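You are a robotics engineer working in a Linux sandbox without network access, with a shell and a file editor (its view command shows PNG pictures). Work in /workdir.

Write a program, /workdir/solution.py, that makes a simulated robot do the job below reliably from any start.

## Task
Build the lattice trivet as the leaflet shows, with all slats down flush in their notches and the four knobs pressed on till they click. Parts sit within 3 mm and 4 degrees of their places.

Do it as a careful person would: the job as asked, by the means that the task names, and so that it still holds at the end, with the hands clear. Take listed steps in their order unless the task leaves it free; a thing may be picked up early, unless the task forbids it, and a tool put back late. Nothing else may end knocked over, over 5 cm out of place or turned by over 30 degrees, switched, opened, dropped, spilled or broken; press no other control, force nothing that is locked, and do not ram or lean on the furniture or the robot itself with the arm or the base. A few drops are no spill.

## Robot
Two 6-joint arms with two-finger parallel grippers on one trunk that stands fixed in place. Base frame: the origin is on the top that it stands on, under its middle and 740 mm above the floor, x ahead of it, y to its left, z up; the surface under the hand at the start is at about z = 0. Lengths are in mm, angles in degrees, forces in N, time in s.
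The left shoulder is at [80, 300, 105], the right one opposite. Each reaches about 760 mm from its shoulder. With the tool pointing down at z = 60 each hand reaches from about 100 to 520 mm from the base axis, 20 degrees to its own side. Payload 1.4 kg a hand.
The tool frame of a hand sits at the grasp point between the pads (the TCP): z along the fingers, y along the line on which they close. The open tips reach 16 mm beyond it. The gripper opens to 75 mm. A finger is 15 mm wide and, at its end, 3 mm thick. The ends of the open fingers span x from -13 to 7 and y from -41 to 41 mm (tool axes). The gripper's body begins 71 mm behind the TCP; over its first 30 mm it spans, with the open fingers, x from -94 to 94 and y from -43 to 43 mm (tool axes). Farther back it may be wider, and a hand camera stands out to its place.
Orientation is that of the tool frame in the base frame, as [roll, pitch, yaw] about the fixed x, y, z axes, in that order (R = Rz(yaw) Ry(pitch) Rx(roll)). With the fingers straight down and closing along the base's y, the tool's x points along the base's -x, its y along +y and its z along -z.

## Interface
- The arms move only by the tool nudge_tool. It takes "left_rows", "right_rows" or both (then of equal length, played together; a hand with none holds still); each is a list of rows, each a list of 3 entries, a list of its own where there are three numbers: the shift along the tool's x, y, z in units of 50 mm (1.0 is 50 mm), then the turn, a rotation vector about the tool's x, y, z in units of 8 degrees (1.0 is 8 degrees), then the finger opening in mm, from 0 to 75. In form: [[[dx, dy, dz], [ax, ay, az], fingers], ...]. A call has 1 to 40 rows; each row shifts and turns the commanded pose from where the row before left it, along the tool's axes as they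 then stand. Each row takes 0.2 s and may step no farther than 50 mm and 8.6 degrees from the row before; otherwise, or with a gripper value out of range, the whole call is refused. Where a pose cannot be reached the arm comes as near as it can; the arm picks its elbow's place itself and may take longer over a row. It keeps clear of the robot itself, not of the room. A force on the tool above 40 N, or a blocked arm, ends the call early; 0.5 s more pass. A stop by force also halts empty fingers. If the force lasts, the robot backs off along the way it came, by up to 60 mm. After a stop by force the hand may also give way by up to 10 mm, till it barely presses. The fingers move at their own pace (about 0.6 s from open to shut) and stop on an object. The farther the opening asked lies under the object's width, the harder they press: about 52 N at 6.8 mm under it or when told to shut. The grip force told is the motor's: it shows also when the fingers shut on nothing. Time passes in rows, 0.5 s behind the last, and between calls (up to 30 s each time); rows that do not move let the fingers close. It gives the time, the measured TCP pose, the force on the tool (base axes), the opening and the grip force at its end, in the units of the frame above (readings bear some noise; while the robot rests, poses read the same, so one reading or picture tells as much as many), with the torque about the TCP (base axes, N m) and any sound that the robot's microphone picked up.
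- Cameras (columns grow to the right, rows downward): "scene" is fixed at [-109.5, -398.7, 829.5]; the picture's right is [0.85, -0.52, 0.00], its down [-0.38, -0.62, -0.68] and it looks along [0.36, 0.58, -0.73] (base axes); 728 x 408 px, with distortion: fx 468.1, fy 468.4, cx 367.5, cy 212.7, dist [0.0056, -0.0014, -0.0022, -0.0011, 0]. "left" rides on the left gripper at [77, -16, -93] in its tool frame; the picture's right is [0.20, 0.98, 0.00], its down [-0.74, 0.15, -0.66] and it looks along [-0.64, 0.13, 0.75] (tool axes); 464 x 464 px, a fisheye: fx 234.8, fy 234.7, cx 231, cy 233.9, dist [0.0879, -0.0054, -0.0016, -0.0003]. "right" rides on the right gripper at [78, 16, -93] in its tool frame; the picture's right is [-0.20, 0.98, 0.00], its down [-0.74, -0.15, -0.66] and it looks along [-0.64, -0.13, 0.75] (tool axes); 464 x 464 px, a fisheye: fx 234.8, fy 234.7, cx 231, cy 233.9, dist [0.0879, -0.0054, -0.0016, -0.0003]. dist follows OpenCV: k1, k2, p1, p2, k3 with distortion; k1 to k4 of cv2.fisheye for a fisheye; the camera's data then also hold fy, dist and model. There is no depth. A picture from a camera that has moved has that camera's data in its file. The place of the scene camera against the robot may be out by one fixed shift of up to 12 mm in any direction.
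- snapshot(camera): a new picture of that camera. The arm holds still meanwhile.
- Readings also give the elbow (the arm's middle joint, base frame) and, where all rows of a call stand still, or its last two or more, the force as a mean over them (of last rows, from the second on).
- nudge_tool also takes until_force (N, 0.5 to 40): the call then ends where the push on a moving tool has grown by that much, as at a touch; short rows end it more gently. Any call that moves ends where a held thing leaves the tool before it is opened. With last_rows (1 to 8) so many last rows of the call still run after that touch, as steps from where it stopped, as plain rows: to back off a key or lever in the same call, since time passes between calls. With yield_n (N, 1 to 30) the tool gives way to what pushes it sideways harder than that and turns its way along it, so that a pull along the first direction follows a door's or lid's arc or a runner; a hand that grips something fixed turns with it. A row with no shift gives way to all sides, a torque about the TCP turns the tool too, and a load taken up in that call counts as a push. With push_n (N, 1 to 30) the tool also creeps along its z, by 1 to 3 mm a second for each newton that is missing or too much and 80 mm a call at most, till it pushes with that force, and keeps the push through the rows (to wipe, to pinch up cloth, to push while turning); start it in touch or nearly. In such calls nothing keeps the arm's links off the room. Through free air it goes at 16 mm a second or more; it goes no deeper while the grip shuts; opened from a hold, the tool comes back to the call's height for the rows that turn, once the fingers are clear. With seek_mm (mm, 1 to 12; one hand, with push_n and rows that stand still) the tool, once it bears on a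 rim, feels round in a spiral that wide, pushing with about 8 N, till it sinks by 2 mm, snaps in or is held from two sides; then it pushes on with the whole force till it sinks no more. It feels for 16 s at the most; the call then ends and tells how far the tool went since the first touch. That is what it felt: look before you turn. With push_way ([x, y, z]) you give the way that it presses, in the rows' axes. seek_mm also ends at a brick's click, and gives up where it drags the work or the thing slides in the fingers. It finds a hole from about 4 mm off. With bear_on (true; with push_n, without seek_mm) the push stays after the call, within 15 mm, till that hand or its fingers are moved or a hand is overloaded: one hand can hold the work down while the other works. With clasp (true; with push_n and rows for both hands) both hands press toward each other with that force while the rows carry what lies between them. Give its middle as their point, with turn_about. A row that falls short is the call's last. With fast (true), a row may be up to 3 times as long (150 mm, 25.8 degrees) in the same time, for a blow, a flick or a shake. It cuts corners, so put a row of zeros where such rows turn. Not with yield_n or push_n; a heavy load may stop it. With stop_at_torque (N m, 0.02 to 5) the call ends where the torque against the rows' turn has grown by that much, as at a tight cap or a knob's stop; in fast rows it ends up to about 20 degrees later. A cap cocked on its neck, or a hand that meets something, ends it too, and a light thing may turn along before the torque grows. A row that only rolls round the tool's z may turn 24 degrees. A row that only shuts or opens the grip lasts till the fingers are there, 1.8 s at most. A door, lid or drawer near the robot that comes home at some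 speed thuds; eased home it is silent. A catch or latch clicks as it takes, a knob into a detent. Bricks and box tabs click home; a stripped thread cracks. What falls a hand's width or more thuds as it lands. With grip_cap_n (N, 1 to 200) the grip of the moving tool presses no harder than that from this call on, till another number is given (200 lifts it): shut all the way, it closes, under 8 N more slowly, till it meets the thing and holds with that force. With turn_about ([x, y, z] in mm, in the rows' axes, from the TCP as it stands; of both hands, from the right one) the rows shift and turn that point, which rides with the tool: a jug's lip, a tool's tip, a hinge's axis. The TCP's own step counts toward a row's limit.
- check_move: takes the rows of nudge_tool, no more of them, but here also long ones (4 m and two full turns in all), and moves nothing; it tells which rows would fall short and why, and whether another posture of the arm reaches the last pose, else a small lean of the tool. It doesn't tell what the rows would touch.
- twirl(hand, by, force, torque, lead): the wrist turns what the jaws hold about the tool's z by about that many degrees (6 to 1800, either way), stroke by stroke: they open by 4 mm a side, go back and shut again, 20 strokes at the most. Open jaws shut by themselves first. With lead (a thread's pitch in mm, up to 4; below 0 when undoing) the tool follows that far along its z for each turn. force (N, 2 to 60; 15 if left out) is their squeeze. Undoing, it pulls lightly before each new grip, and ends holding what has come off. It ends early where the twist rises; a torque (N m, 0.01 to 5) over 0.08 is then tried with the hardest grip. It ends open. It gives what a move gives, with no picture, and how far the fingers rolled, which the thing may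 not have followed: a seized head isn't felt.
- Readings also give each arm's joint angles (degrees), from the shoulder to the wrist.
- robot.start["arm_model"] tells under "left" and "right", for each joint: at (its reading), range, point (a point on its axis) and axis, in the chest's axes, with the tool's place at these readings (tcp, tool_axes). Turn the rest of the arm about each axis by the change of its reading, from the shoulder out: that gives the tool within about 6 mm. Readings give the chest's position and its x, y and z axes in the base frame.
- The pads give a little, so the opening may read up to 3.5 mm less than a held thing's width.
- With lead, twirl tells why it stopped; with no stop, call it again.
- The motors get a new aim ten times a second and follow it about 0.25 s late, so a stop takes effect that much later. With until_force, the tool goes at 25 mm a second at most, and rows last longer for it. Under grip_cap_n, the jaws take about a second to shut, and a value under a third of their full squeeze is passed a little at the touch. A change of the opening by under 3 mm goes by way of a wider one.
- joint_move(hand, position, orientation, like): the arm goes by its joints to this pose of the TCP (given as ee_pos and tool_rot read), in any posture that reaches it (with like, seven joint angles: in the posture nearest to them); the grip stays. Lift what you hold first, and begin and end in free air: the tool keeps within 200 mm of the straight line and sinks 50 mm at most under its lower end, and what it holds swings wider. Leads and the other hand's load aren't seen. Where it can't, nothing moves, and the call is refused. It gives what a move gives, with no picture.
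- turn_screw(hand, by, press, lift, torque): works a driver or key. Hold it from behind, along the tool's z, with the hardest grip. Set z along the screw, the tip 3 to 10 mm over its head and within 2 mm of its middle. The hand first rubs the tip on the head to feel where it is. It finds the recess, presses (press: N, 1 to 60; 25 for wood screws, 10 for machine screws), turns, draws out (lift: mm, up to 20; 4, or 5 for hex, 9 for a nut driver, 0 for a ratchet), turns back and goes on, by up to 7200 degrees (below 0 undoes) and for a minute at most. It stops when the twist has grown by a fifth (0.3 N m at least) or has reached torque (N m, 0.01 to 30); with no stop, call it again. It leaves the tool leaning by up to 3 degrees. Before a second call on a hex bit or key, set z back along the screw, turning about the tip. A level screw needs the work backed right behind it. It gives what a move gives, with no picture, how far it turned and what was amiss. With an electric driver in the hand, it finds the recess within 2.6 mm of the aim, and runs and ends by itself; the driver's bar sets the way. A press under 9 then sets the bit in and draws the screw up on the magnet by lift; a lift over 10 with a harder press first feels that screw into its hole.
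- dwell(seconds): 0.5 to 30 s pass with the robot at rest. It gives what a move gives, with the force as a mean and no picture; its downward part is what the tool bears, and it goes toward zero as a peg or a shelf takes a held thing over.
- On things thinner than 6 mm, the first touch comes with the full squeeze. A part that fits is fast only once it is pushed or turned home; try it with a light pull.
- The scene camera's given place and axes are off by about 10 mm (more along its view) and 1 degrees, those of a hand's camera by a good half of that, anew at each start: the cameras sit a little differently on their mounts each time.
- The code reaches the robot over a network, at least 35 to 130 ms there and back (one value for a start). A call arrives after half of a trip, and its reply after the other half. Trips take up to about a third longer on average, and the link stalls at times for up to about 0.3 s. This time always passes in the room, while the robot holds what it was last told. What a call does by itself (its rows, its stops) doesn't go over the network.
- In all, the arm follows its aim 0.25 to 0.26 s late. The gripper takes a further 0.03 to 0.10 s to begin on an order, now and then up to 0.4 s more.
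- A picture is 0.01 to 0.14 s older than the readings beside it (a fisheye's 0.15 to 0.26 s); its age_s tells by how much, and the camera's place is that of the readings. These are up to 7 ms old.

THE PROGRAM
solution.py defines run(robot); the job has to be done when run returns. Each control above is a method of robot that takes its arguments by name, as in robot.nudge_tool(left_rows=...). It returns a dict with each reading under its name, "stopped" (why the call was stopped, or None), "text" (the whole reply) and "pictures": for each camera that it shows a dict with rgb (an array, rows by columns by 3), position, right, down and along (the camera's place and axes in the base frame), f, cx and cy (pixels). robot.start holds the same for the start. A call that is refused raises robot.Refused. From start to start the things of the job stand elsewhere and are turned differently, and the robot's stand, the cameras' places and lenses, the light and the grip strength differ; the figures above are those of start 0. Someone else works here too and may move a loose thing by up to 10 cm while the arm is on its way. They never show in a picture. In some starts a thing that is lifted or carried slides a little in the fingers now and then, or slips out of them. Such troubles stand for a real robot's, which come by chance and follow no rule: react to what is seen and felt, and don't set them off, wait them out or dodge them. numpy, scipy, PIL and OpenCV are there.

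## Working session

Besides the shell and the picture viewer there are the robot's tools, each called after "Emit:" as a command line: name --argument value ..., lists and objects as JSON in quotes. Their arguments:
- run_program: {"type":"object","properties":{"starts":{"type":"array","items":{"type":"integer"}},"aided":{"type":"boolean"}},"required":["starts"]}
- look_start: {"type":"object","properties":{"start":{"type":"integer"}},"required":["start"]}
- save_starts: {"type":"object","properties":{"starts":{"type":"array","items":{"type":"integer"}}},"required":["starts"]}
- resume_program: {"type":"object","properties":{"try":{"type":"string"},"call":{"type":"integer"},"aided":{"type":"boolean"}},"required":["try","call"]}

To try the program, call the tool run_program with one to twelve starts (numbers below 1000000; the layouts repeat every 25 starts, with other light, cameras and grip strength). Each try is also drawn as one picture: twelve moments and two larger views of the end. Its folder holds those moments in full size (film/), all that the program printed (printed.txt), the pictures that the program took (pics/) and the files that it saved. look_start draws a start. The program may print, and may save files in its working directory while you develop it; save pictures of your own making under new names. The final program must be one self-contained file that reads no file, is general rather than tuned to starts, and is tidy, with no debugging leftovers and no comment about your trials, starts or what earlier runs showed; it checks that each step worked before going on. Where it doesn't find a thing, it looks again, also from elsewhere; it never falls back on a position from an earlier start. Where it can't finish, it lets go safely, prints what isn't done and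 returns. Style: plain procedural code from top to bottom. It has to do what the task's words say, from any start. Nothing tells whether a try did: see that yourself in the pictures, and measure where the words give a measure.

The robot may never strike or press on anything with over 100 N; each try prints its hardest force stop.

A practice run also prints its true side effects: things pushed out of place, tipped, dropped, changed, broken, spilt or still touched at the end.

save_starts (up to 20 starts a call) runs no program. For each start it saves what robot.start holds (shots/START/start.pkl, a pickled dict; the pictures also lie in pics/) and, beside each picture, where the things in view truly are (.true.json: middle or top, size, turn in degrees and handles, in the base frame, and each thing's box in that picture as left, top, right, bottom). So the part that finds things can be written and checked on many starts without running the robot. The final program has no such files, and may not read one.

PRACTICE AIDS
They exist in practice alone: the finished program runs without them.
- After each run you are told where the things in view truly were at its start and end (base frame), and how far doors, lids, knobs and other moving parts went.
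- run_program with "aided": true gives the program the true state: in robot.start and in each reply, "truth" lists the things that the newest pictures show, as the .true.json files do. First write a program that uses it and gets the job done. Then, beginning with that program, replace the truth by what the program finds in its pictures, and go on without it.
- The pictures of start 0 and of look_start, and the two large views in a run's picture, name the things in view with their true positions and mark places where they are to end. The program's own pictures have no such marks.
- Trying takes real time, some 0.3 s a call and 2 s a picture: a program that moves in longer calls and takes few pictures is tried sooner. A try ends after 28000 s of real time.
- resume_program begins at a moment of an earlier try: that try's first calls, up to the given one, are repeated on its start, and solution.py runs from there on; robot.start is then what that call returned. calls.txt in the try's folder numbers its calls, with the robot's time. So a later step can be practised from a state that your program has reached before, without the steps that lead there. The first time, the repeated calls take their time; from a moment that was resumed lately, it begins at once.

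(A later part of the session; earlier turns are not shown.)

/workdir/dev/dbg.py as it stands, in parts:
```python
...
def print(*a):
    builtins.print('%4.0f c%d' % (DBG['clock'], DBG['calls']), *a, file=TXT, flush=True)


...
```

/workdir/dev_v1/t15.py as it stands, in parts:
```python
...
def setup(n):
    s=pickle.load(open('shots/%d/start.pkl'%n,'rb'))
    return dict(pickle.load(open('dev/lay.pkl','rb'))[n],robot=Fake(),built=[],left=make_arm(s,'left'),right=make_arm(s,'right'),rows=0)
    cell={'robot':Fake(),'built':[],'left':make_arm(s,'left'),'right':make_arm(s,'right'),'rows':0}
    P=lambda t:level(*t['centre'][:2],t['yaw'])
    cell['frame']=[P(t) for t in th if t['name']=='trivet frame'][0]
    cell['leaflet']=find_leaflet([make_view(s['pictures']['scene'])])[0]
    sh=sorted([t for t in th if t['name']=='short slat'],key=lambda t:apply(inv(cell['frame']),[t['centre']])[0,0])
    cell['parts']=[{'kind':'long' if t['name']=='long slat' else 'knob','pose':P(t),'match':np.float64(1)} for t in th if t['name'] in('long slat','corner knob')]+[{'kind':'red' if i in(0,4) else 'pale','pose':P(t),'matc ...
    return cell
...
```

Emit:
run_program --starts '[225,226,227,231,229,230,232,238,241,245,247,248]' --aided true

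```text
start 225: the program ran to its end; ended at 171 s after 83 calls; force stops 0; side effects: tv long1 is still touched; picture: runs/023_start225/film.png
truly, at the start (base frame, mm): trivet frame middle [246.0, 233.0, 18.0], turned -95.0 degrees; long slat middle [111.0, 503.0, 10.0], turned -90.0 degrees; long slat middle [175.0, 542.0, 10.0], turned -104.0 degrees; long slat middle [259.0, 546.0, 10.0], turned -80.0 degrees; long slat middle [313.0, 512.0, 10.0], turned -90.0 degrees; short slat middle [238.0, -76.0, 10.0], turned -3.0 degrees; short slat middle [272.0, 66.0, 10.0], turned 6.0 degrees; short slat middle [272.0, 12.0, 10.0], turned -1.0 degrees; short slat middle [272.0, -138.0, 10.0], turned -4.0 degrees; short slat middle [258.0, -28.0, 10.0], turned -5.0 degrees; corner knob middle [435.0, 531.0, 11.0], turned 125.0 degrees; corner knob middle [434.0, 429.0, 11.0], turned 57.0 degrees; corner knob middle [359.0, 482.0, 11.0], turned 67.0 degrees; corner knob middle [349.0, 429.0, 11.0], turned 111.0 degrees; tall glass middle [618.0, -279.0, 75.0], turned -70.0 degrees; art brush middle [627.0, -261.0, 125.0], turned 25.0 degrees
truly, at the end (base frame, mm): trivet frame middle [246.0, 233.0, 18.0], turned -95.0 degrees; long slat middle [111.0, 503.0, 10.0], turned -90.0 degrees; long slat middle [369.0, 29.0, 189.0], turned 126.0 degrees; long slat middle [259.0, 546.0, 10.0], turned -80.0 degrees; long slat middle [313.0, 512.0, 10.0], turned -90.0 degrees; short slat middle [272.0, 66.0, 10.0], turned 6.0 degrees; short slat middle [272.0, 12.0, 10.0], turned -1.0 degrees; short slat middle [272.0, -138.0, 10.0], turned -4.0 degrees; short slat middle [258.0, -28.0, 10.0], turned -5.0 degrees; corner knob middle [435.0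, 531.0, 11.0], turned 125.0 degrees; corner knob middle [434.0, 429.0, 11.0], turned 57.0 degrees; corner knob middle [359.0, 482.0, 11.0], turned 67.0 degrees; corner knob middle [349.0, 429.0, 11.0], turned 111.0 degrees; leaflet middle [548.0, 110.0, 133.0], turned -80.0 degrees

start 226: the program ran to its end; ended at 337 s after 162 calls; force stops 0; side effects: tv short4 is still touched; picture: runs/023_start226/film.png
truly, at the start (base frame, mm): trivet frame middle [322.0, 195.0, 18.0], turned -137.0 degrees; long slat middle [394.0, 498.0, 10.0], turned -157.0 degrees; long slat middle [508.0, 470.0, 10.0], turned -126.0 degrees; long slat middle [530.0, 378.0, 10.0], turned -132.0 degrees; long slat middle [600.0, 384.0, 10.0], turned -131.0 degrees; short slat middle [108.0, 6.0, 10.0], turned -43.0 degrees; short slat middle [219.0, 68.0, 10.0], turned -48.0 degrees; short slat middle [208.0, 34.0, 10.0], turned -45.0 degrees; short slat middle [170.0, -158.0, 10.0], turned -40.0 degrees; short slat middle [214.0, -39.0, 10.0], turned -52.0 degrees; corner knob middle [712.0, 337.0, 11.0], turned 34.0 degrees; corner knob middle [613.0, 330.0, 11.0], turned 47.0 degrees; corner knob middle [583.0, 291.0, 11.0], turned 44.0 degrees; corner knob middle [548.0, 235.0, 11.0], turned 52.0 degrees; art brush middle [258.0, -416.0, 125.0], turned -20.0 degrees; art brush middle [261.0, -429.0, 126.0], turned -17.0 degrees
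truly, at the end (base frame, mm): trivet frame middle [322.0, 195.0, 18.0], turned -137.0 degrees; long slat middle [394.0, 498.0, 10.0], turned -157.0 degrees; long slat middle [508.0, 470.0, 10.0], turned -126.0 degrees; long slat middle [530.0, 378.0, 10.0], turned -132.0 degrees; long slat middle [600.0, 384.0, 10.0], turned -131.0 degrees; short slat middle [108.0, 6.0, 10.0], turned -43.0 degrees; short slat middle [219.0, 68.0, 10.0], turned -48.0 degrees; short slat middle [208.0, 34.0, 10.0], turned -45.0 degrees; short slat middle [170.0, -158.0, 10.0], turned -40.0 degrees; short slat middle [314.0, -151.0, 190.0], turned -19.0 degrees; corner knob middle [712.0, 337.0, 11.0], turned 34.0 degrees; corner knob middle [613.0, 330.0, 11.0], turned 47.0 degrees; corner knob middle [583.0, 291.0, 11.0], turned 44.0 degrees; corner knob middle [548.0, 235.0, 11.0], turned 52.0 degrees; art brush middle [258.0, -416.0, 125.0], turned -20.0 degrees; art brush middle [261.0, -429.0, 126.0], turned -17.0 degrees

start 227: the program ran to its end; ended at 351 s after 169 calls; force stops 0; side effects: none; picture: runs/023_start227/film.png
truly, at the start (base frame, mm): trivet frame middle [344.0, 180.0, 18.0], turned -132.0 degrees; long slat middle [398.0, 487.0, 10.0], turned -134.0 degrees; long slat middle [481.0, 457.0, 10.0], turned -121.0 degrees; long slat middle [521.0, 406.0, 10.0], turned -137.0 degrees; long slat middle [583.0, 384.0, 10.0], turned -137.0 degrees; short slat middle [140.0, -15.0, 10.0], turned -39.0 degrees; short slat middle [243.0, 56.0, 10.0], turned -43.0 degrees; short slat middle [212.0, 16.0, 10.0], turned -41.0 degrees; short slat middle [129.0, -105.0, 10.0], turned -60.0 degrees; short slat middle [177.0, 3.0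, 10.0], turned -45.0 degrees; corner knob middle [683.0, 353.0, 11.0], turned 28.0 degrees; corner knob middle [672.0, 302.0, 11.0], turned 52.0 degrees; corner knob middle [612.0, 300.0, 11.0], turned 62.0 degrees; corner knob middle [528.0, 231.0, 11.0], turned 35.0 degrees; art brush middle [258.0, -416.0, 125.0], turned -20.0 degrees; tall glass middle [240.0, -422.0, 75.0], turned -115.0 degrees
truly, at the end (base frame, mm): trivet frame middle [344.0, 180.0, 18.0], turned -132.0 degrees; long slat middle [385.0, 145.0, 18.0], turned -132.0 degrees; long slat middle [481.0, 457.0, 10.0], turned -121.0 degrees; long slat middle [521.0, 406.0, 10.0], turned -137.0 degrees; long slat middle [583.0, 384.0, 10.0], turned -137.0 degrees; short slat middle [140.0, -15.0, 10.0], turned -39.0 degrees; short slat middle [243.0, 56.0, 10.0], turned -43.0 degrees; short slat middle [212.0, 16.0, 10.0], turned -41.0 degrees; short slat middle [129.0, -105.0, 10.0], turned -60.0 degrees; short slat middle [177.0, 3.0, 10.0], turned -45.0 degrees; corner knob middle [683.0, 353.0, 11.0], turned 28.0 degrees; corner knob middle [672.0, 302.0, 11.0], turned 52.0 degrees; corner knob middle [612.0, 300.0, 11.0], turned 62.0 degrees; corner knob middle [528.0, 231.0, 11.0], turned 35.0 degrees; art brush middle [258.0, -416.0, 125.0], turned -20.0 degrees; art brush middle [261.0, -429.0, 126.0], turned -17.0 degrees

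start 231: the program ran to its end; ended at 1001 s after 493 calls; force stops 0; side effects: none; picture: runs/023_start231/film.png
truly, at the start (base frame, mm): trivet frame middle [289.0, 221.0, 18.0], turned -84.0 degrees; long slat middle [107.0, 492.0, 10.0], turned -74.0 degrees; long slat middle [214.0, 512.0, 10.0], turned -85.0 degrees; long slat middle [271.0, 521.0, 10.0], turned -94.0 degrees; long slat middle [327.0, 529.0, 10.0], turned -88.0 degrees; short slat middle [239.0, -77.0, 10.0], turned -3.0 degrees; short slat middle [286.0, 52.0, 10.0], turned -1.0 degrees; short slat middle [283.0, 11.0, 10.0], turned 3.0 degrees; short slat middle [300.0, -160.0, 10.0], turned -16.0 degrees; short slat middle [260.0, -36.0, 10.0], turned 1.0 degrees; corner knob middle [442.0, 543.0, 11.0], turned 76.0 degrees; corner knob middle [429.0, 387.0, 11.0], turned 56.0 degrees; corner knob middle [402.0, 466.0, 11.0], turned 59.0 degrees; corner knob middle [433.0, 298.0, 11.0], turned 120.0 degrees; tall glass middle [618.0, -279.0, 75.0], turned -70.0 degrees; art brush middle [638.0, -287.0, 126.0], turned -20.0 degrees
truly, at the end (base frame, mm): trivet frame middle [295.0, 258.0, 18.0], turned -84.0 degrees; long slat middle [107.0, 492.0, 10.0], turned -74.0 degrees; long slat middle [136.0, 70.0, 6.0], turned 81.0 degrees; long slat middle [271.0, 521.0, 10.0], turned -94.0 degrees; long slat middle [327.0, 529.0, 10.0], turned -88.0 degrees; short slat middle [239.0, -77.0, 10.0], turned -3.0 degrees; short slat middle [286.0, 52.0, 10.0], turned -1.0 degrees; short slat middle [283.0, 11.0, 10.0], turned 3.0 degrees; short slat middle [300.0, -160.0, 10.0], turned -16.0 degrees; short slat middle [260.0, -36.0, 10.0], turned 1.0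 degrees; corner knob middle [442.0, 543.0, 11.0], turned 76.0 degrees; corner knob middle [429.0, 387.0, 11.0], turned 56.0 degrees; corner knob middle [402.0, 466.0, 11.0], turned 59.0 degrees; corner knob middle [433.0, 298.0, 11.0], turned 120.0 degrees; leaflet middle [568.0, 250.0, 133.0], turned -90.0 degrees; masking tape middle [620.0, 740.0, 13.0], turned -120.0 degrees

start 229: the program ran to its end; ended at 354 s after 168 calls; force stops 0; side effects: none; picture: runs/023_start229/film.png
truly, at the start (base frame, mm): trivet frame middle [375.0, 175.0, 18.0], turned -137.0 degrees; long slat middle [381.0, 410.0, 10.0], turned -149.0 degrees; long slat middle [517.0, 452.0, 10.0], turned -131.0 degrees; long slat middle [530.0, 410.0, 10.0], turned -134.0 degrees; long slat middle [601.0, 403.0, 10.0], turned -138.0 degrees; short slat middle [70.0, 54.0, 10.0], turned -51.0 degrees; short slat middle [262.0, 47.0, 10.0], turned -48.0 degrees; short slat middle [220.0, 17.0, 10.0], turned -39.0 degrees; short slat middle [209.0, -154.0, 10.0], turned -12.0 degrees; short slat middle [177.0, 3.0, 10.0], turned -45.0 degrees; corner knob middle [636.0, 367.0, 11.0], turned 22.0 degrees; corner knob middle [685.0, 253.0, 11.0], turned 48.0 degrees; corner knob middle [578.0, 308.0, 11.0], turned 41.0 degrees; corner knob middle [485.0, 299.0, 11.0], turned 26.0 degrees; art brush middle [258.0, -416.0, 125.0], turned -20.0 degrees; art brush middle [261.0, -429.0, 126.0], turned -17.0 degrees
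truly, at the end (base frame, mm): trivet frame middle [375.0, 175.0, 18.0], turned -137.0 degrees; long slat middle [411.0, 135.0, 18.0], turned -137.0 degrees; long slat middle [517.0, 452.0, 10.0], turned -131.0 degrees; long slat middle [530.0, 410.0, 10.0], turned -134.0 degrees; long slat middle [601.0, 403.0, 10.0], turned -138.0 degrees; short slat middle [70.0, 54.0, 10.0], turned -51.0 degrees; short slat middle [262.0, 47.0, 10.0], turned -48.0 degrees; short slat middle [220.0, 17.0, 10.0], turned -39.0 degrees; short slat middle [209.0, -154.0, 10.0], turned -12.0 degrees; short slat middle [177.0, 3.0, 10.0], turned -45.0 degrees; corner knob middle [636.0, 367.0, 11.0], turned 22.0 degrees; corner knob middle [685.0, 253.0, 11.0], turned 48.0 degrees; corner knob middle [578.0, 308.0, 11.0], turned 41.0 degrees; corner knob middle [485.0, 299.0, 11.0], turned 26.0 degrees; art brush middle [258.0, -416.0, 125.0], turned -20.0 degrees; art brush middle [261.0, -429.0, 126.0], turned -17.0 degrees

start 230: the program ran to its end; ended at 172 s after 85 calls; force stops 0; side effects: none; picture: runs/023_start230/film.png
truly, at the start (base frame, mm): trivet frame middle [283.0, 131.0, 18.0], turned -81.0 degrees; long slat middle [146.0, 410.0, 10.0], turned -96.0 degrees; long slat middle [196.0, 429.0, 10.0], turned -86.0 degrees; long slat middle [270.0, 439.0, 10.0], turned -96.0 degrees; long slat middle [328.0, 423.0, 10.0], turned -89.0 degrees; short slat middle [269.0, -165.0, 10.0], turned 0.0 degrees; short slat middle [252.0, -40.0, 10.0], turned -5.0 degrees; short slat middle [270.0, -86.0, 10.0], turned 2.0 degrees; short slat middle [350.0, -249.0, 10.0], turned 1.0 degrees; short slat middle [230.0, -127.0, 10.0], turned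 1.0 degrees; corner knob middle [469.0, 444.0, 11.0], turned 99.0 degrees; corner knob middle [431.0, 409.0, 11.0], turned 92.0 degrees; corner knob middle [366.0, 367.0, 11.0], turned 76.0 degrees; corner knob middle [366.0, 304.0, 11.0], turned 98.0 degrees; art brush middle [627.0, -361.0, 125.0], turned 25.0 degrees; tall glass middle [618.0, -379.0, 75.0], turned -70.0 degrees
truly, at the end (base frame, mm): trivet frame middle [283.0, 132.0, 18.0], turned -81.0 degrees; long slat middle [146.0, 410.0, 10.0], turned -96.0 degrees; long slat middle [227.0, 477.0, 10.0], turned -86.0 degrees; long slat middle [462.0, -146.0, 17.0], turned 144.0 degrees; long slat middle [328.0, 423.0, 10.0], turned -89.0 degrees; short slat middle [269.0, -165.0, 10.0], turned 0.0 degrees; short slat middle [252.0, -40.0, 10.0], turned -5.0 degrees; short slat middle [269.0, -86.0, 10.0], turned 1.0 degrees; short slat middle [350.0, -249.0, 10.0], turned 1.0 degrees; short slat middle [230.0, -127.0, 10.0], turned 1.0 degrees; corner knob middle [469.0, 444.0, 11.0], turned 99.0 degrees; corner knob middle [431.0, 409.0, 11.0], turned 92.0 degrees; corner knob middle [366.0, 367.0, 11.0], turned 76.0 degrees; corner knob middle [366.0, 304.0, 11.0], turned 98.0 degrees; leaflet middle [540.0, 119.0, 133.0], turned -92.0 degrees

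start 232: the program ran to its end; ended at 160 s after 82 calls; force stops 0; side effects: tv short2 is still touched; picture: runs/023_start232/film.png
truly, at the start (base frame, mm): trivet frame middle [242.0, 227.0, 18.0], turned -80.0 degrees; long slat middle [72.0, 507.0, 10.0], turned -84.0 degrees; long slat middle [196.0, 507.0, 10.0], turned -108.0 degrees; long slat middle [278.0, 522.0, 10.0], turned -90.0 degrees; long slat middle [324.0, 517.0, 10.0], turned -88.0 degrees; short slat middle [281.0, -63.0, 10.0], turned -3.0 degrees; short slat middle [286.0, 60.0, 10.0], turned 2.0 degrees; short slat middle [286.0, 7.0, 10.0], turned 1.0 degrees; short slat middle [243.0, -157.0, 10.0], turned 35.0 degrees; short slat middle [273.0, -23.0, 10.0], turned 0.0 degrees; corner knob middle [373.0, 580.0, 11.0], turned 88.0 degrees; corner knob middle [366.0, 537.0, 11.0], turned 95.0 degrees; corner knob middle [368.0, 451.0, 11.0], turned 85.0 degrees; corner knob middle [367.0, 395.0, 11.0], turned 90.0 degrees; tall glass middle [618.0, -279.0, 75.0], turned -70.0 degrees; art brush middle [627.0, -261.0, 125.0], turned 25.0 degrees
truly, at the end (base frame, mm): trivet frame middle [242.0, 227.0, 18.0], turned -80.0 degrees; long slat middle [72.0, 507.0, 10.0], turned -84.0 degrees; long slat middle [196.0, 507.0, 10.0], turned -108.0 degrees; long slat middle [278.0, 522.0, 10.0], turned -90.0 degrees; long slat middle [324.0, 517.0, 10.0], turned -88.0 degrees; short slat middle [281.0, -63.0, 10.0], turned -3.0 degrees; short slat middle [286.0, 60.0, 10.0], turned 2.0 degrees; short slat middle [367.0, -63.0, 190.0], turned -69.0 degrees; short slat middle [243.0, -157.0, 10.0], turned 35.0 degrees; short slat middle [273.0, -23.0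, 10.0], turned 0.0 degrees; corner knob middle [373.0, 580.0, 11.0], turned 88.0 degrees; corner knob middle [366.0, 537.0, 11.0], turned 95.0 degrees; corner knob middle [368.0, 451.0, 11.0], turned 85.0 degrees; corner knob middle [367.0, 395.0, 11.0], turned 90.0 degrees; leaflet middle [505.0, 344.0, 133.0], turned -88.0 degrees; art brush middle [627.0, -261.0, 125.0], turned 25.0 degrees

start 238: the program ran to its end; ended at 164 s after 79 calls; force stops 0; side effects: none; picture: runs/023_start238/film.png
truly, at the start (base frame, mm): trivet frame middle [335.0, 194.0, 18.0], turned -127.0 degrees; long slat middle [457.0, 491.0, 10.0], turned -104.0 degrees; long slat middle [531.0, 416.0, 10.0], turned -135.0 degrees; long slat middle [549.0, 384.0, 10.0], turned -136.0 degrees; long slat middle [612.0, 381.0, 10.0], turned -139.0 degrees; short slat middle [103.0, 10.0, 10.0], turned -46.0 degrees; short slat middle [237.0, 53.0, 10.0], turned -43.0 degrees; short slat middle [223.0, 15.0, 10.0], turned -44.0 degrees; short slat middle [149.0, -149.0, 10.0], turned -73.0 degrees; short slat middle [190.0, -23.0, 10.0], turned -45.0 degrees; corner knob middle [728.0, 277.0, 11.0], turned 59.0 degrees; corner knob middle [642.0, 297.0, 11.0], turned 52.0 degrees; corner knob middle [646.0, 217.0, 11.0], turned 12.0 degrees; corner knob middle [546.0, 162.0, 11.0], turned 31.0 degrees; art brush middle [258.0, -416.0, 125.0], turned -20.0 degrees; art brush middle [261.0, -429.0, 126.0], turned -17.0 degrees
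truly, at the end (base frame, mm): trivet frame middle [335.0, 194.0, 18.0], turned -127.0 degrees; long slat middle [390.0, 106.0, 30.0], turned 132.0 degrees; long slat middle [531.0, 416.0, 10.0], turned -135.0 degrees; long slat middle [549.0, 384.0, 10.0], turned -136.0 degrees; long slat middle [612.0, 381.0, 10.0], turned -139.0 degrees; short slat middle [103.0, 10.0, 10.0], turned -46.0 degrees; short slat middle [237.0, 53.0, 10.0], turned -43.0 degrees; short slat middle [223.0, 15.0, 10.0], turned -44.0 degrees; short slat middle [149.0, -149.0, 10.0], turned -73.0 degrees; short slat middle [190.0, -23.0, 10.0], turned -45.0 degrees; corner knob middle [728.0, 277.0, 11.0], turned 59.0 degrees; corner knob middle [642.0, 297.0, 11.0], turned 52.0 degrees; corner knob middle [646.0, 217.0, 11.0], turned 12.0 degrees; corner knob middle [546.0, 162.0, 11.0], turned 31.0 degrees; art brush middle [258.0, -416.0, 125.0], turned -20.0 degrees; art brush middle [261.0, -429.0, 126.0], turned -17.0 degrees

start 241: the program ran to its end; ended at 171 s after 84 calls; force stops 0; side effects: none; picture: runs/023_start241/film.png
truly, at the start (base frame, mm): trivet frame middle [365.0, 179.0, 18.0], turned -133.0 degrees; long slat middle [490.0, 438.0, 10.0], turned -131.0 degrees; long slat middle [390.0, 461.0, 10.0], turned -137.0 degrees; long slat middle [543.0, 390.0, 10.0], turned -144.0 degrees; long slat middle [606.0, 357.0, 10.0], turned -134.0 degrees; short slat middle [217.0, -106.0, 10.0], turned -41.0 degrees; short slat middle [256.0, 46.0, 10.0], turned -44.0 degrees; short slat middle [229.0, 13.0, 10.0], turned -47.0 degrees; short slat middle [169.0, -157.0, 10.0], turned -57.0 degrees; short slat middle [175.0, 9.0,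 10.0], turned -51.0 degrees; corner knob middle [684.0, 375.0, 11.0], turned 40.0 degrees; corner knob middle [638.0, 330.0, 11.0], turned 38.0 degrees; corner knob middle [581.0, 277.0, 11.0], turned 32.0 degrees; corner knob middle [557.0, 243.0, 11.0], turned 53.0 degrees; art brush middle [258.0, -416.0, 125.0], turned -20.0 degrees; art brush middle [261.0, -429.0, 126.0], turned -17.0 degrees
truly, at the end (base frame, mm): trivet frame middle [365.0, 179.0, 18.0], turned -133.0 degrees; long slat middle [490.0, 438.0, 10.0], turned -131.0 degrees; long slat middle [390.0, 461.0, 10.0], turned -137.0 degrees; long slat middle [543.0, 390.0, 10.0], turned -144.0 degrees; long slat middle [606.0, 357.0, 10.0], turned -134.0 degrees; short slat middle [217.0, -106.0, 10.0], turned -41.0 degrees; short slat middle [440.0, 60.0, 10.0], turned -137.0 degrees; short slat middle [229.0, 13.0, 10.0], turned -47.0 degrees; short slat middle [169.0, -157.0, 10.0], turned -57.0 degrees; short slat middle [175.0, 9.0, 10.0], turned -51.0 degrees; corner knob middle [684.0, 375.0, 11.0], turned 40.0 degrees; corner knob middle [638.0, 330.0, 11.0], turned 38.0 degrees; corner knob middle [581.0, 277.0, 11.0], turned 32.0 degrees; corner knob middle [557.0, 243.0, 11.0], turned 53.0 degrees; leaflet middle [590.0, 46.0, 133.0], turned -132.0 degrees; art brush middle [258.0, -416.0, 125.0], turned -20.0 degrees

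start 245: the program ran to its end; ended at 350 s after 165 calls; force stops 0; side effects: none; picture: runs/023_start245/film.png
truly, at the start (base frame, mm): trivet frame middle [387.0, 161.0, 18.0], turned -135.0 degrees; long slat middle [325.0, 434.0, 10.0], turned -107.0 degrees; long slat middle [411.0, 380.0, 10.0], turned -138.0 degrees; long slat middle [527.0, 420.0, 10.0], turned -135.0 degrees; long slat middle [670.0, 280.0, 10.0], turned -135.0 degrees; short slat middle [123.0, -7.0, 10.0], turned -53.0 degrees; short slat middle [159.0, 140.0, 10.0], turned -47.0 degrees; short slat middle [228.0, 15.0, 10.0], turned -49.0 degrees; short slat middle [160.0, -129.0, 10.0], turned -43.0 degrees; short slat middle [179.0, -2.0, 10.0], turned -45.0 degrees; corner knob middle [716.0, 241.0, 11.0], turned 58.0 degrees; corner knob middle [643.0, 168.0, 11.0], turned 66.0 degrees; corner knob middle [601.0, 145.0, 11.0], turned 51.0 degrees; corner knob middle [568.0, 278.0, 11.0], turned 56.0 degrees; art brush middle [258.0, -416.0, 125.0], turned -20.0 degrees; art brush middle [261.0, -429.0, 126.0], turned -17.0 degrees
truly, at the end (base frame, mm): trivet frame middle [388.0, 160.0, 18.0], turned -135.0 degrees; long slat middle [426.0, 122.0, 18.0], turned -135.0 degrees; long slat middle [411.0, 380.0, 10.0], turned -138.0 degrees; long slat middle [527.0, 420.0, 10.0], turned -135.0 degrees; long slat middle [670.0, 280.0, 10.0], turned -135.0 degrees; short slat middle [123.0, -7.0, 10.0], turned -53.0 degrees; short slat middle [159.0, 140.0, 10.0], turned -47.0 degrees; short slat middle [228.0, 15.0, 10.0], turned -49.0 degrees; short slat middle [160.0, -129.0, 10.0], turned -43.0 degrees; short slat middle [179.0, -2.0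, 10.0], turned -45.0 degrees; corner knob middle [716.0, 241.0, 11.0], turned 58.0 degrees; corner knob middle [643.0, 168.0, 11.0], turned 66.0 degrees; corner knob middle [601.0, 145.0, 11.0], turned 51.0 degrees; corner knob middle [568.0, 278.0, 11.0], turned 56.0 degrees; art brush middle [258.0, -416.0, 125.0], turned -20.0 degrees; art brush middle [261.0, -429.0, 126.0], turned -17.0 degrees

start 247: the program ran to its end; ended at 140 s after 71 calls; force stops 0; side effects: tv long2 is still touched; picture: runs/023_start247/film.png
truly, at the start (base frame, mm): trivet frame middle [343.0, 202.0, 18.0], turned -131.0 degrees; long slat middle [380.0, 481.0, 10.0], turned -118.0 degrees; long slat middle [527.0, 424.0, 10.0], turned -137.0 degrees; long slat middle [485.0, 455.0, 10.0], turned -137.0 degrees; long slat middle [575.0, 408.0, 10.0], turned -129.0 degrees; short slat middle [147.0, -14.0, 10.0], turned -48.0 degrees; short slat middle [210.0, 93.0, 10.0], turned -48.0 degrees; short slat middle [234.0, 10.0, 10.0], turned -43.0 degrees; short slat middle [132.0, -89.0, 10.0], turned -63.0 degrees; short slat middle [185.0, 6.0, 10.0], turned -49.0 degrees; corner knob middle [713.0, 313.0, 11.0], turned 57.0 degrees; corner knob middle [504.0, 268.0, 11.0], turned 55.0 degrees; corner knob middle [581.0, 308.0, 11.0], turned 8.0 degrees; corner knob middle [542.0, 239.0, 11.0], turned 31.0 degrees; tall glass middle [240.0, -422.0, 75.0], turned -115.0 degrees; leaflet middle [557.0, 69.0, 133.0], turned -134.0 degrees
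truly, at the end (base frame, mm): trivet frame middle [343.0, 202.0, 18.0], turned -131.0 degrees; long slat middle [380.0, 481.0, 10.0], turned -118.0 degrees; long slat middle [527.0, 424.0, 10.0], turned -137.0 degrees; long slat middle [329.0, 19.0, 211.0], turned 64.0 degrees; long slat middle [575.0, 408.0, 10.0], turned -129.0 degrees; short slat middle [147.0, -14.0, 10.0], turned -48.0 degrees; short slat middle [210.0, 93.0, 10.0], turned -48.0 degrees; short slat middle [234.0, 10.0, 10.0], turned -43.0 degrees; short slat middle [132.0, -89.0, 10.0], turned -63.0 degrees; short slat middle [185.0, 6.0, 10.0], turned -49.0 degrees; corner knob middle [713.0, 313.0, 11.0], turned 57.0 degrees; corner knob middle [504.0, 268.0, 11.0], turned 55.0 degrees; corner knob middle [581.0, 308.0, 11.0], turned 8.0 degrees; corner knob middle [542.0, 239.0, 11.0], turned 31.0 degrees; leaflet middle [557.0, 69.0, 133.0], turned -134.0 degrees

start 248: the program ran to its end; ended at 413 s after 190 calls; force stops 0; side effects: none; picture: runs/023_start248/film.png
truly, at the start (base frame, mm): trivet frame middle [327.0, 196.0, 18.0], turned -140.0 degrees; long slat middle [477.0, 452.0, 10.0], turned -131.0 degrees; long slat middle [507.0, 408.0, 10.0], turned -138.0 degrees; long slat middle [581.0, 409.0, 10.0], turned -135.0 degrees; long slat middle [622.0, 269.0, 10.0], turned -133.0 degrees; short slat middle [185.0, -58.0, 10.0], turned -42.0 degrees; short slat middle [204.0, 84.0, 10.0], turned -47.0 degrees; short slat middle [208.0, 34.0, 10.0], turned -45.0 degrees; short slat middle [146.0, -136.0, 10.0], turned -28.0 degrees; short slat middle [141.0, 36.0, 10.0], turned -45.0 degrees; corner knob middle [659.0, 366.0, 11.0],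 turned 62.0 degrees; corner knob middle [497.0, 269.0, 11.0], turned 14.0 degrees; corner knob middle [577.0, 339.0, 11.0], turned 18.0 degrees; corner knob middle [552.0, 291.0, 11.0], turned 33.0 degrees; art brush middle [258.0, -416.0, 125.0], turned -20.0 degrees; art brush middle [261.0, -429.0, 126.0], turned -17.0 degrees
truly, at the end (base frame, mm): trivet frame middle [327.0, 196.0, 18.0], turned -140.0 degrees; long slat middle [477.0, 452.0, 10.0], turned -131.0 degrees; long slat middle [507.0, 408.0, 10.0], turned -138.0 degrees; long slat middle [581.0, 409.0, 10.0], turned -135.0 degrees; long slat middle [622.0, 269.0, 10.0], turned -133.0 degrees; short slat middle [185.0, -58.0, 10.0], turned -42.0 degrees; short slat middle [296.0, 173.0, 18.0], turned -50.0 degrees; short slat middle [208.0, 34.0, 10.0], turned -45.0 degrees; short slat middle [146.0, -136.0, 10.0], turned -28.0 degrees; short slat middle [141.0, 36.0, 10.0], turned -45.0 degrees; corner knob middle [659.0, 366.0, 11.0], turned 62.0 degrees; corner knob middle [497.0, 269.0, 11.0], turned 14.0 degrees; corner knob middle [577.0, 339.0, 11.0], turned 18.0 degrees; corner knob middle [552.0, 291.0, 11.0], turned 33.0 degrees; art brush middle [258.0, -416.0, 125.0], turned -20.0 degrees; art brush middle [261.0, -429.0, 126.0], turned -17.0 degrees
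```

```bash
cd /workdir; for d in runs/023_start*; do echo "== $d"; grep -h "STAGE\|MEET\|HANDED\|SEEN.*90\|TROUBLE\|part: \|STOP\|Error\|BUILT\|PUT\|check" $d/log.txt | grep -v "follow TROUBLE\|travel TROUBLE the move" | sed 's/np.float64//' | cut -c1-140 | head -22; done | head -190
```

```text
== runs/023_start225
  50 c31 STAGE long 180
 111 c62 MEET [240.12 -76.76 223.05] [-0.26 -0.96  0.03] [209.67 -88.01 345.96] [ 0.29  0.95 -0.14]
 144 c73 HANDED to right 10.7
 144 c73 MEET [419.14 -59.45 244.24] [ 0.6   0.25 -0.76] [302.73  98.17 173.45] [ 0.74  0.05 -0.67]
 171 c83 HANDED to left 11.2
 171 c83 travel TROUBLE there is no free way
 171 c83 put_down TROUBLE there is no free way
 171 c83 put_down TROUBLE there is no free way
== runs/023_start226
  50 c31 STAGE pale 180
 115 c62 MEET [410.01 -10.57 260.26] [ 0.02 -1.    0.09] [290.03 -40.71 238.05] [0.4  0.92 0.01]
 147 c73 HANDED to right 10.9
 165 c80 PUT
 165 c80 STAGED (337,-42,-111)
 178 c85   SEEN pale (180, '(329,-39,67)', (-0.8)) [0, 90, 180, 270]
 184 c88   SEEN pale (180, '(331,-37,67)', (0.7)) [0, 90, 180, 270]
 198 c94 MEET [201.5  -35.06 228.27] [ 0.23 -0.97 -0.  ] [355.93 -26.78 259.02] [0.16 0.98 0.08]
 221 c102 travel TROUBLE there is no free way
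 221 c102 hand_over TROUBLE there is no free way
 221 c102 pale part: there is no free way
 221 c102 MEET [ 379.75 -162.42  233.64] [ 0.72 -0.21 -0.67] [ 247.12 -117.61  163.23] [ 0.77 -0.23 -0.59]
 229 c104 travel TROUBLE there is no free way
 239 c108 hand_over TROUBLE there is no free way
 239 c108 put_down TROUBLE there is no free way
 239 c108 pale part: there is no free way
 239 c108 MEET [ 379.75 -162.42  233.64] [ 0.72 -0.21 -0.67] [ 247.12 -117.61  163.23] [ 0.77 -0.23 -0.59]
 243 c110 travel TROUBLE there is no free way
 250 c114 hand_over TROUBLE there is no free way
 250 c114 put_down TROUBLE there is no free way
 250 c114 pale part: there is no free way
 250 c114 MEET [ 379.75 -162.42  233.64] [ 0.72 -0.21 -0.67] [ 247.12 -117.61  163.23] [ 0.77 -0.23 -0.59]
== runs/023_start227
  49 c31 STAGE long 90
 110 c62 MEET [351.34 -23.31 202.79] [ 0.57 -0.57 -0.59] [412.71 -83.08 295.18] [ 0.53  0.81 -0.26]
 134 c72 HANDED to right 19.0
 134 c72 MEET [419.68 -60.3  244.69] [ 0.52  0.33 -0.79] [302.73  98.17 173.45] [ 0.74  0.05 -0.67]
 156 c82 HANDED to left 18.6
 192 c98 PUT
 192 c98 PUT
 192 c98 STAGED (261,431,63)
 196 c101   SEEN long (270, '(261,431,63)', (0.6)) [0, 90, 180, 270]
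 202 c104   SEEN long (270, '(262,431,62)', (-1.4)) [0, 90, 180, 270]
 208 c106   SEEN long (270, '(263,432,62)', (-0.8)) [90, 270]
 216 c110 MEET [273.23  85.72 203.9 ] [ 0.71 -0.34 -0.61] [154.84 -40.85  86.86] [-0.18  0.75 -0.64]
 247 c121 HANDED to right 10.8
 247 c121 MEET [387.71  -1.56 123.41] [ 0.57  0.34 -0.75] [287.83 186.23 147.91] [ 0.69 -0.02 -0.72]
 272 c131 HANDED to left 11.1
 291 c138 PUT
 291 c138 PUT
 297 c141   SEEN long (0, '(254,271,51)', (-0.6)) [0, 90, 180, 270]
 341 c165 BUILT long
== runs/023_start229
  50 c31 STAGE long 270
  99 c56   SEEN long (0, '(390,411,31)', (-2.6)) [0]
 103 c58   SEEN long (0, '(390,411,31)', (-2.6)) [0]
 111 c62 MEET [377.49  30.13 155.45] [ 0.72 -0.41 -0.55] [317.62 -86.24 135.34] [-0.1   0.72 -0.69]
 139 c72 HANDED to right 19.1
 139 c72 MEET [ 355.71 -231.3   235.65] [ 0.83  0.08 -0.55] [406.42 -29.57 177.88] [ 0.76 -0.48 -0.44]
 165 c82 HANDED to left 19.0
 199 c98 PUT
 199 c98 PUT
 199 c98 STAGED (292,362,75)
 204 c101   SEEN long (90, '(290,371,75)', (0.2)) [0, 90, 180, 270]
 210 c104   SEEN long (90, '(291,370,75)', (-0.0)) [0, 90, 180, 270]
 216 c106   SEEN long (90, '(291,369,75)', (0.7)) [90, 270]
 224 c110 MEET [311.94  58.74 189.12] [ 0.13 -0.84 -0.52] [391.87 -56.07 337.79] [ 0.91  0.31 -0.27]
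 250 c120 HANDED to right 11.3
 250 c120 MEET [ 394.48 -160.5   184.26] [ 0.68  0.34 -0.65] [323.97  33.2  220.65] [ 0.75 -0.06 -0.66]
 275 c130 HANDED to left 11.6
 294 c137 PUT
 294 c137 PUT
 299 c140   SEEN long (0, '(247,235,40)', (0.7)) [0, 90, 180, 270]
 344 c164 BUILT long
== runs/023_start230
  51 c31 STAGE long 90
 120 c65 MEET [351.4  -23.8  204.53] [ 0.57 -0.56 -0.61] [412.71 -83.08 295.18] [ 0.53  0.81 -0.26]
 147 c75 HANDED to right 0.1
 147 c75 MEET [ 395.03 -162.92  184.1 ] [ 0.58  0.57 -0.58] [323.97  33.2  220.65] [ 0.75 -0.06 -0.66]
 172 c85 HANDED to left 0.1
 172 c85 travel TROUBLE there is no free way
 172 c85 put_down TROUBLE there is no free way
 172 c85 put_down TROUBLE there is no free way
== runs/023_start231
  50 c31 STAGE long 90
 113 c62 MEET [350.28  -6.94 200.15] [ 0.77 -0.61 -0.19] [382.16 -26.96 319.9 ] [ 0.53  0.77 -0.35]
 141 c72 HANDED to right 19.0
 141 c72 MEET [386.57   0.26 123.82] [ 0.41  0.6  -0.69] [287.83 186.23 147.91] [ 0.69 -0.02 -0.72]
 166 c82 HANDED to left 19.0
 183 c89 PUT
 183 c89 PUT
 183 c89 STAGED (146,76,-99)
 188 c92   SEEN long (90, '(146,71,81)', (3.4)) [0, 90, 180, 270]
 195 c95   SEEN long None [0, 90, 180, 270]
 195 c95   SEEN long None [0, 90, 180, 270]
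 203 c98   SEEN long (90, '(146,72,81)', (3.5)) [0, 90, 180, 270]
 210 c101   SEEN long None [0, 90, 180, 270]
 223 c104   SEEN long (0, '(278,529,86)', (0.5)) [0, 90, 180, 270]
 229 c107   SEEN long (0, '(279,528,86)', (0.6)) [0, 90, 180, 270]
 235 c110   SEEN long (0, '(279,528,86)', (0.8)) [0, 90, 180, 270]
 241 c113   SEEN long (0, '(279,528,86)', (0.9)) [0, 90, 180, 270]
 247 c116   SEEN long (0, '(279,528,86)', (0.8)) [0, 90, 180, 270]
 252 c119   SEEN long (0, '(278,528,86)', (0.8)) [0, 90, 180, 270]
 258 c122   SEEN long (0, '(279,528,86)', (0.8)) [0, 90, 180, 270]
 263 c125   SEEN long (0, '(279,528,86)', (0.8)) [0, 90, 180, 270]
 268 c128   SEEN long (0, '(279,528,86)', (0.7)) [0, 90, 180, 270]
== runs/023_start232
  51 c31 STAGE pale 90
 112 c62 MEET [258.98 -32.18 143.9 ] [ 0.03 -0.69 -0.73] [311.58 -87.07 176.5 ] [ 0.46  0.64 -0.62]
 136 c72 HANDED to right 19.0
 136 c72 MEET [ 386.55 -140.14  188.54] [ 0.56  0.6  -0.57] [332.54  10.15 216.16] [ 0.75 -0.06 -0.66]
 160 c82 HANDED to left 19.2
 160 c82 travel TROUBLE there is no free way
 160 c82 put_down TROUBLE there is no free way
 160 c82 put_down TROUBLE there is no free way
== runs/023_start238
  52 c31 STAGE long 90
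 113 c59 MEET [352.1  -23.88 202.47] [ 0.61 -0.59 -0.52] [412.71 -83.08 295.18] [ 0.53  0.81 -0.26]
 139 c69 HANDED to right 18.9
 139 c69 MEET [386.5    0.4  123.84] [ 0.42  0.58 -0.7 ] [287.83 186.23 147.91] [ 0.69 -0.02 -0.72]
 164 c79 HANDED to left 0.0
 164 c79 travel TROUBLE there is no free way
 164 c79 put_down TROUBLE there is no free way
 164 c79 put_down TROUBLE there is no free way
== runs/023_start241
  49 c31 STAGE red 180
 110 c62 MEET [247.7  -51.33 236.07] [ 0.03 -1.    0.04] [145.19 -79.27 290.67] [ 0.1   0.99 -0.1 ]
 138 c72 HANDED to right 11.1
 148 c76 MEET [347.16 -44.91 201.96] [ 0.98  0.18 -0.1 ] [342.76 116.13 206.91] [ 0.9  -0.43 -0.11]
 171 c84 travel TROUBLE there is no free way
 171 c84 hand_over TROUBLE there is no free way
 171 c84 put_down TROUBLE there is no free way
== runs/023_start245
  49 c31 STAGE long 90
 107 c59 MEET [243.25  60.97 198.86] [ 0.09 -0.89 -0.45] [280.39  -3.84 298.03] [ 0.8   0.33 -0.5 ]
 136 c69 HANDED to right 18.9
 136 c69 MEET [419.78 -60.44 244.76] [ 0.5   0.35 -0.79] [302.73  98.17 173.45] [ 0.74  0.05 -0.67]
 157 c79 HANDED to left 18.9
 175 c86 PUT
 175 c86 PUT
 175 c86 STAGED (260,290,57)
 180 c89   SEEN long (270, '(259,296,58)', (-0.0)) [0, 90, 180, 270]
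 186 c92   SEEN long (270, '(259,293,57)', (1.3)) [0, 90, 180, 270]
 192 c94   SEEN long (270, '(260,293,58)', (1.6)) [90, 270]
 200 c98 MEET [273.31  85.91 204.51] [ 0.72 -0.34 -0.61] [154.84 -40.85  86.86] [-0.18  0.75 -0.64]
 231 c109 HANDED to right 10.9
 231 c109 MEET [ 337.03 -121.33  191.4 ] [ 0.86  0.02 -0.51] [337.88  91.16 220.78] [ 0.75 -0.41 -0.51]
 256 c119 HANDED to left 11.3
 276 c126 PUT
 276 c126 PUT
 281 c129   SEEN long (0, '(258,295,57)', (1.4)) [0, 90, 180, 270]
 340 c161 BUILT long
== runs/023_start247
  51 c31 STAGE long 270
 115 c62 MEET [324.32  35.31 233.02] [ 0.9  -0.27 -0.35] [288.6  -70.76 161.56] [ 0.02  0.85 -0.53]
 140 c71 travel TROUBLE there is no free way
 140 c71 hand_over TROUBLE there is no free way
== runs/023_start248
  49 c31 STAGE red 180
 110 c62 MEET [246.72 -51.71 236.43] [ 0.02 -1.    0.04] [145.19 -79.27 290.67] [ 0.1   0.99 -0.1 ]
 139 c72 HANDED to right 11.5
 139 c72 MEET [ 351.16 -198.6   159.83] [ 0.45  0.28 -0.85] [262.49 -68.04 128.22] [ 0.72 -0.2  -0.66]
 166 c82 HANDED to left 11.3
 183 c89 PUT
 183 c89 PUT
 183 c89 STAGED (337,-42,-111)
 188 c92   SEEN red (180, '(335,-49,69)', (-1.2)) [0, 90, 180, 270]
 194 c95   SEEN red (180, '(334,-48,69)', (-0.6)) [0, 90, 180, 270]
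 207 c101 MEET [286.05 -56.1  216.17] [-0.05 -1.    0.07] [145.19 -79.27 290.67] [ 0.1   0.99 -0.1 ]
 235 c111 hand_over TROUBLE the other hand did not get hold of the slat
 235 c111 red part: the other hand did not get hold of the slat
 253 c118 PUT
 258 c121   SEEN red (180, '(372,-13,75)', (-1.4)) [0, 90, 180, 270]
 263 c124   SEEN red (180, '(372,-12,75)', (-0.8)) [0, 90, 180, 270]
 276 c130 MEET [286.57 -58.98 216.19] [-0.05 -1.    0.08] [145.19 -79.27 290.67] [ 0.1   0.99 -0.1 ]
 304 c140 HANDED to right 11.5
 304 c140 MEET [ 351.16 -198.6   159.83] [ 0.45  0.28 -0.85] [262.49 -68.04 128.22] [ 0.72 -0.2  -0.66]
 331 c150 HANDED to left 11.8
 350 c157 PUT
 350 c157 PUT
```

```bash
cd /workdir; export OMP_NUM_THREADS=1 OPENBLAS_NUM_THREADS=1; python3 - <<'E'
import pickle
L=pickle.load(open('dev/lay.pkl','rb')); print(type(L), L[0].keys()); print({k:(v if k not in('frame','leaflet') else '') for k,v in L[0].items()}.__repr__()[:400])
E
grep -n "" runs/023_start231/log.txt | grep -i "frame (\|parts\|SEEN\|PLAN\|colour\|fit v\(92\|95\|98\|101\) " | sed -n 1,200p | grep -A40 "c89 " | cut -c1-200 | head -60
```

```text
<class 'dict'> dict_keys(['frame', 'leaflet', 'parts', 'other'])
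{'frame': '', 'leaflet': '', 'parts': [{'kind': 'long', 'pose': array([[ 2.22044605e-16,  1.00000000e+00,  0.00000000e+00,
         1.11000000e+02],
       [-1.00000000e+00,  2.22044605e-16, -0.00000000e+00,
         5.03000000e+02],
       [-0.00000000e+00,  0.00000000e+00,  1.00000000e+00,
         0.00000000e+00],
       [ 0.00000000e+00,  0.00000000e+00,  0.00000000e+00,
         1.00000000e+0
79: 183 c89    parts l(145,72,80)1.08 l(280,535,85)0.72 l(335,542,92)0.56 l(110,502,108)0.46 p(245,-75,178)0.82 p(268,-35,0)0.75 p(292,10,2)0.72 r(310,-162,162)0.95 r(298,52,178)0.78 k(445,300,0)1.00 
83: 183 c89 PLAN long left (145,72,-100) x-19/l0 cost 1 True cpu 0.4
85: 188 c92    parts l(280,535,85)0.72 l(145,75,82)0.64 l(335,542,92)0.56 l(110,502,108)0.46 p(248,-75,178)0.77 p(268,-35,0)0.64 p(295,12,0)0.53 r(310,-162,162)0.95 r(298,50,0)0.86 k(445,300,0)1.00 k(
86: 188 c92       fit v92 n1442 hits 412 share 0.82 [ 2.   -1.82  0.16 -0.6  -0.17  0.23]
87: 188 c92       fit v92 n1442 hits 409 share 0.82 [-0.94 -1.83  1.87 -0.63 -0.29  0.22]
88: 188 c92       fit v92 n523 hits 89 share 0.17 [-2.29 -0.51 -4.29 -0.06  0.07  0.88]
89: 188 c92       fit v92 n522 hits 92 share 0.18 [ 0.26 -0.57  0.61  0.02  0.19 -1.43]
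90: 188 c92       fit v92 n467 hits 251 share 0.74 [-2.32  2.39 -0.24 -0.33  0.02 -2.97]
91: 188 c92       fit v92 n467 hits 279 share 0.83 [ 0.29  3.57  0.36 -0.36  0.26 -3.04]
92: 188 c92       fit v92 n436 hits 79 share 0.18 [ 1.37  0.99 -0.74 -0.04 -0.11 -0.18]
93: 188 c92       fit v92 n438 hits 52 share 0.12 [ 0.56  1.08  0.07  0.02  0.03 -0.62]
94: 188 c92       fit v92 n520 hits 261 share 0.66 [-2.51  2.52  1.95 -0.32  0.74 -3.05]
95: 188 c92       fit v92 n519 hits 135 share 0.27 [ 0.23  0.89  0.47 -0.05  0.24 -0.99]
96: 188 c92       colour long 0.45 seen 1.00
97: 188 c92   SEEN long (90, '(146,71,81)', np.float64(3.4)) [0, 90, 180, 270]
98: 188 c92 PLAN long left (146,71,-99) x-100/l4 cost -33 False cpu 0.5
100: 195 c95    parts l(280,535,85)0.72 l(335,542,92)0.56 l(145,75,82)0.52 l(110,502,108)0.46 p(248,-75,178)0.77 p(268,-35,0)0.64 p(290,10,0)0.49 r(310,-162,162)0.95 r(298,50,0)0.82 k(445,300,0)1.00 k
101: 195 c95       fit v95 n1444 hits 106 share 0.13 [ 1.09  0.36  1.31 -0.68 -0.6  -0.2 ]
102: 195 c95       fit v95 n1438 hits 351 share 0.43 [ 1.58  1.95 -1.44 -0.59  0.24 -0.65]
103: 195 c95       fit v95 n522 hits 61 share 0.18 [ 0.86  1.06  0.65  0.01 -0.04 -1.05]
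104: 195 c95       fit v95 n523 hits 70 share 0.19 [-0.02  1.24 -2.02 -0.04 -0.09 -0.51]
105: 195 c95       fit v95 n487 hits 65 share 0.20 [ 1.24  0.59  1.52 -0.02 -0.06  0.14]
106: 195 c95       fit v95 n487 hits 158 share 0.80 [ 0.56  4.48  2.05 -0.18  0.08 -3.19]
107: 195 c95       fit v95 n452 hits 55 share 0.19 [ 0.69  2.07 -0.24 -0.03 -0.03 -1.62]
108: 195 c95       fit v95 n452 hits 54 share 0.18 [ 0.13  1.72 -0.1  -0.04 -0.04 -1.  ]
109: 195 c95       fit v95 n517 hits 80 share 0.23 [1.3  0.12 2.   0.01 0.07 0.31]
110: 195 c95       fit v95 n517 hits 152 share 0.63 [-0.3   6.23 -0.6  -0.17 -0.01 -3.04]
111: 195 c95       colour long 0.36 seen 0.60
112: 195 c95   SEEN long None [0, 90, 180, 270]
113: 195 c95       fit v95 n522 hits 63 share 0.18 [ 0.86  1.71  0.55 -0.02 -0.03 -0.82]
114: 195 c95       fit v95 n523 hits 65 share 0.18 [-0.31  1.05 -1.78 -0.   -0.1  -0.81]
115: 195 c95       fit v95 n487 hits 83 share 0.26 [ 1.05  0.19  0.95 -0.   -0.03  0.56]
116: 195 c95       fit v95 n487 hits 166 share 0.83 [-0.1   6.72 -0.46 -0.18  0.09 -3.76]
117: 195 c95       fit v95 n452 hits 45 share 0.16 [ 0.75  1.28 -0.19 -0.03  0.01 -0.67]
118: 195 c95       fit v95 n452 hits 56 share 0.19 [ 0.73 -0.97 -0.08  0.03  0.04  0.24]
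119: 195 c95       fit v95 n517 hits 89 share 0.26 [ 1.16  0.42  1.6  -0.01  0.08  0.47]
120: 195 c95       fit v95 n517 hits 146 share 0.60 [-0.11  6.33 -0.67 -0.17 -0.02 -3.56]
121: 195 c95       colour long 0.36 seen 0.60
122: 195 c95   SEEN long None [0, 90, 180, 270]
123: 195 c95    parts l(280,535,85)0.72 l(335,542,92)0.56 l(110,502,108)0.46 l(148,100,82)0.44 p(248,-75,178)0.77 p(268,-35,0)0.64 p(290,10,0)0.49 r(310,-162,162)0.95 r(298,50,0)0.82 k(445,300,0)1.00 
124: 195 c95 PLAN long left (148,100,-98) x-19/l0 cost 15 True cpu 0.5
126: 203 c98    parts l(280,535,85)0.72 l(335,542,92)0.56 l(148,100,82)0.49 l(110,502,108)0.46 p(248,-75,178)0.77 p(268,-35,0)0.60 p(290,10,0)0.46 r(310,-162,162)0.95 r(298,50,0)0.82 k(445,300,0)1.00 
```

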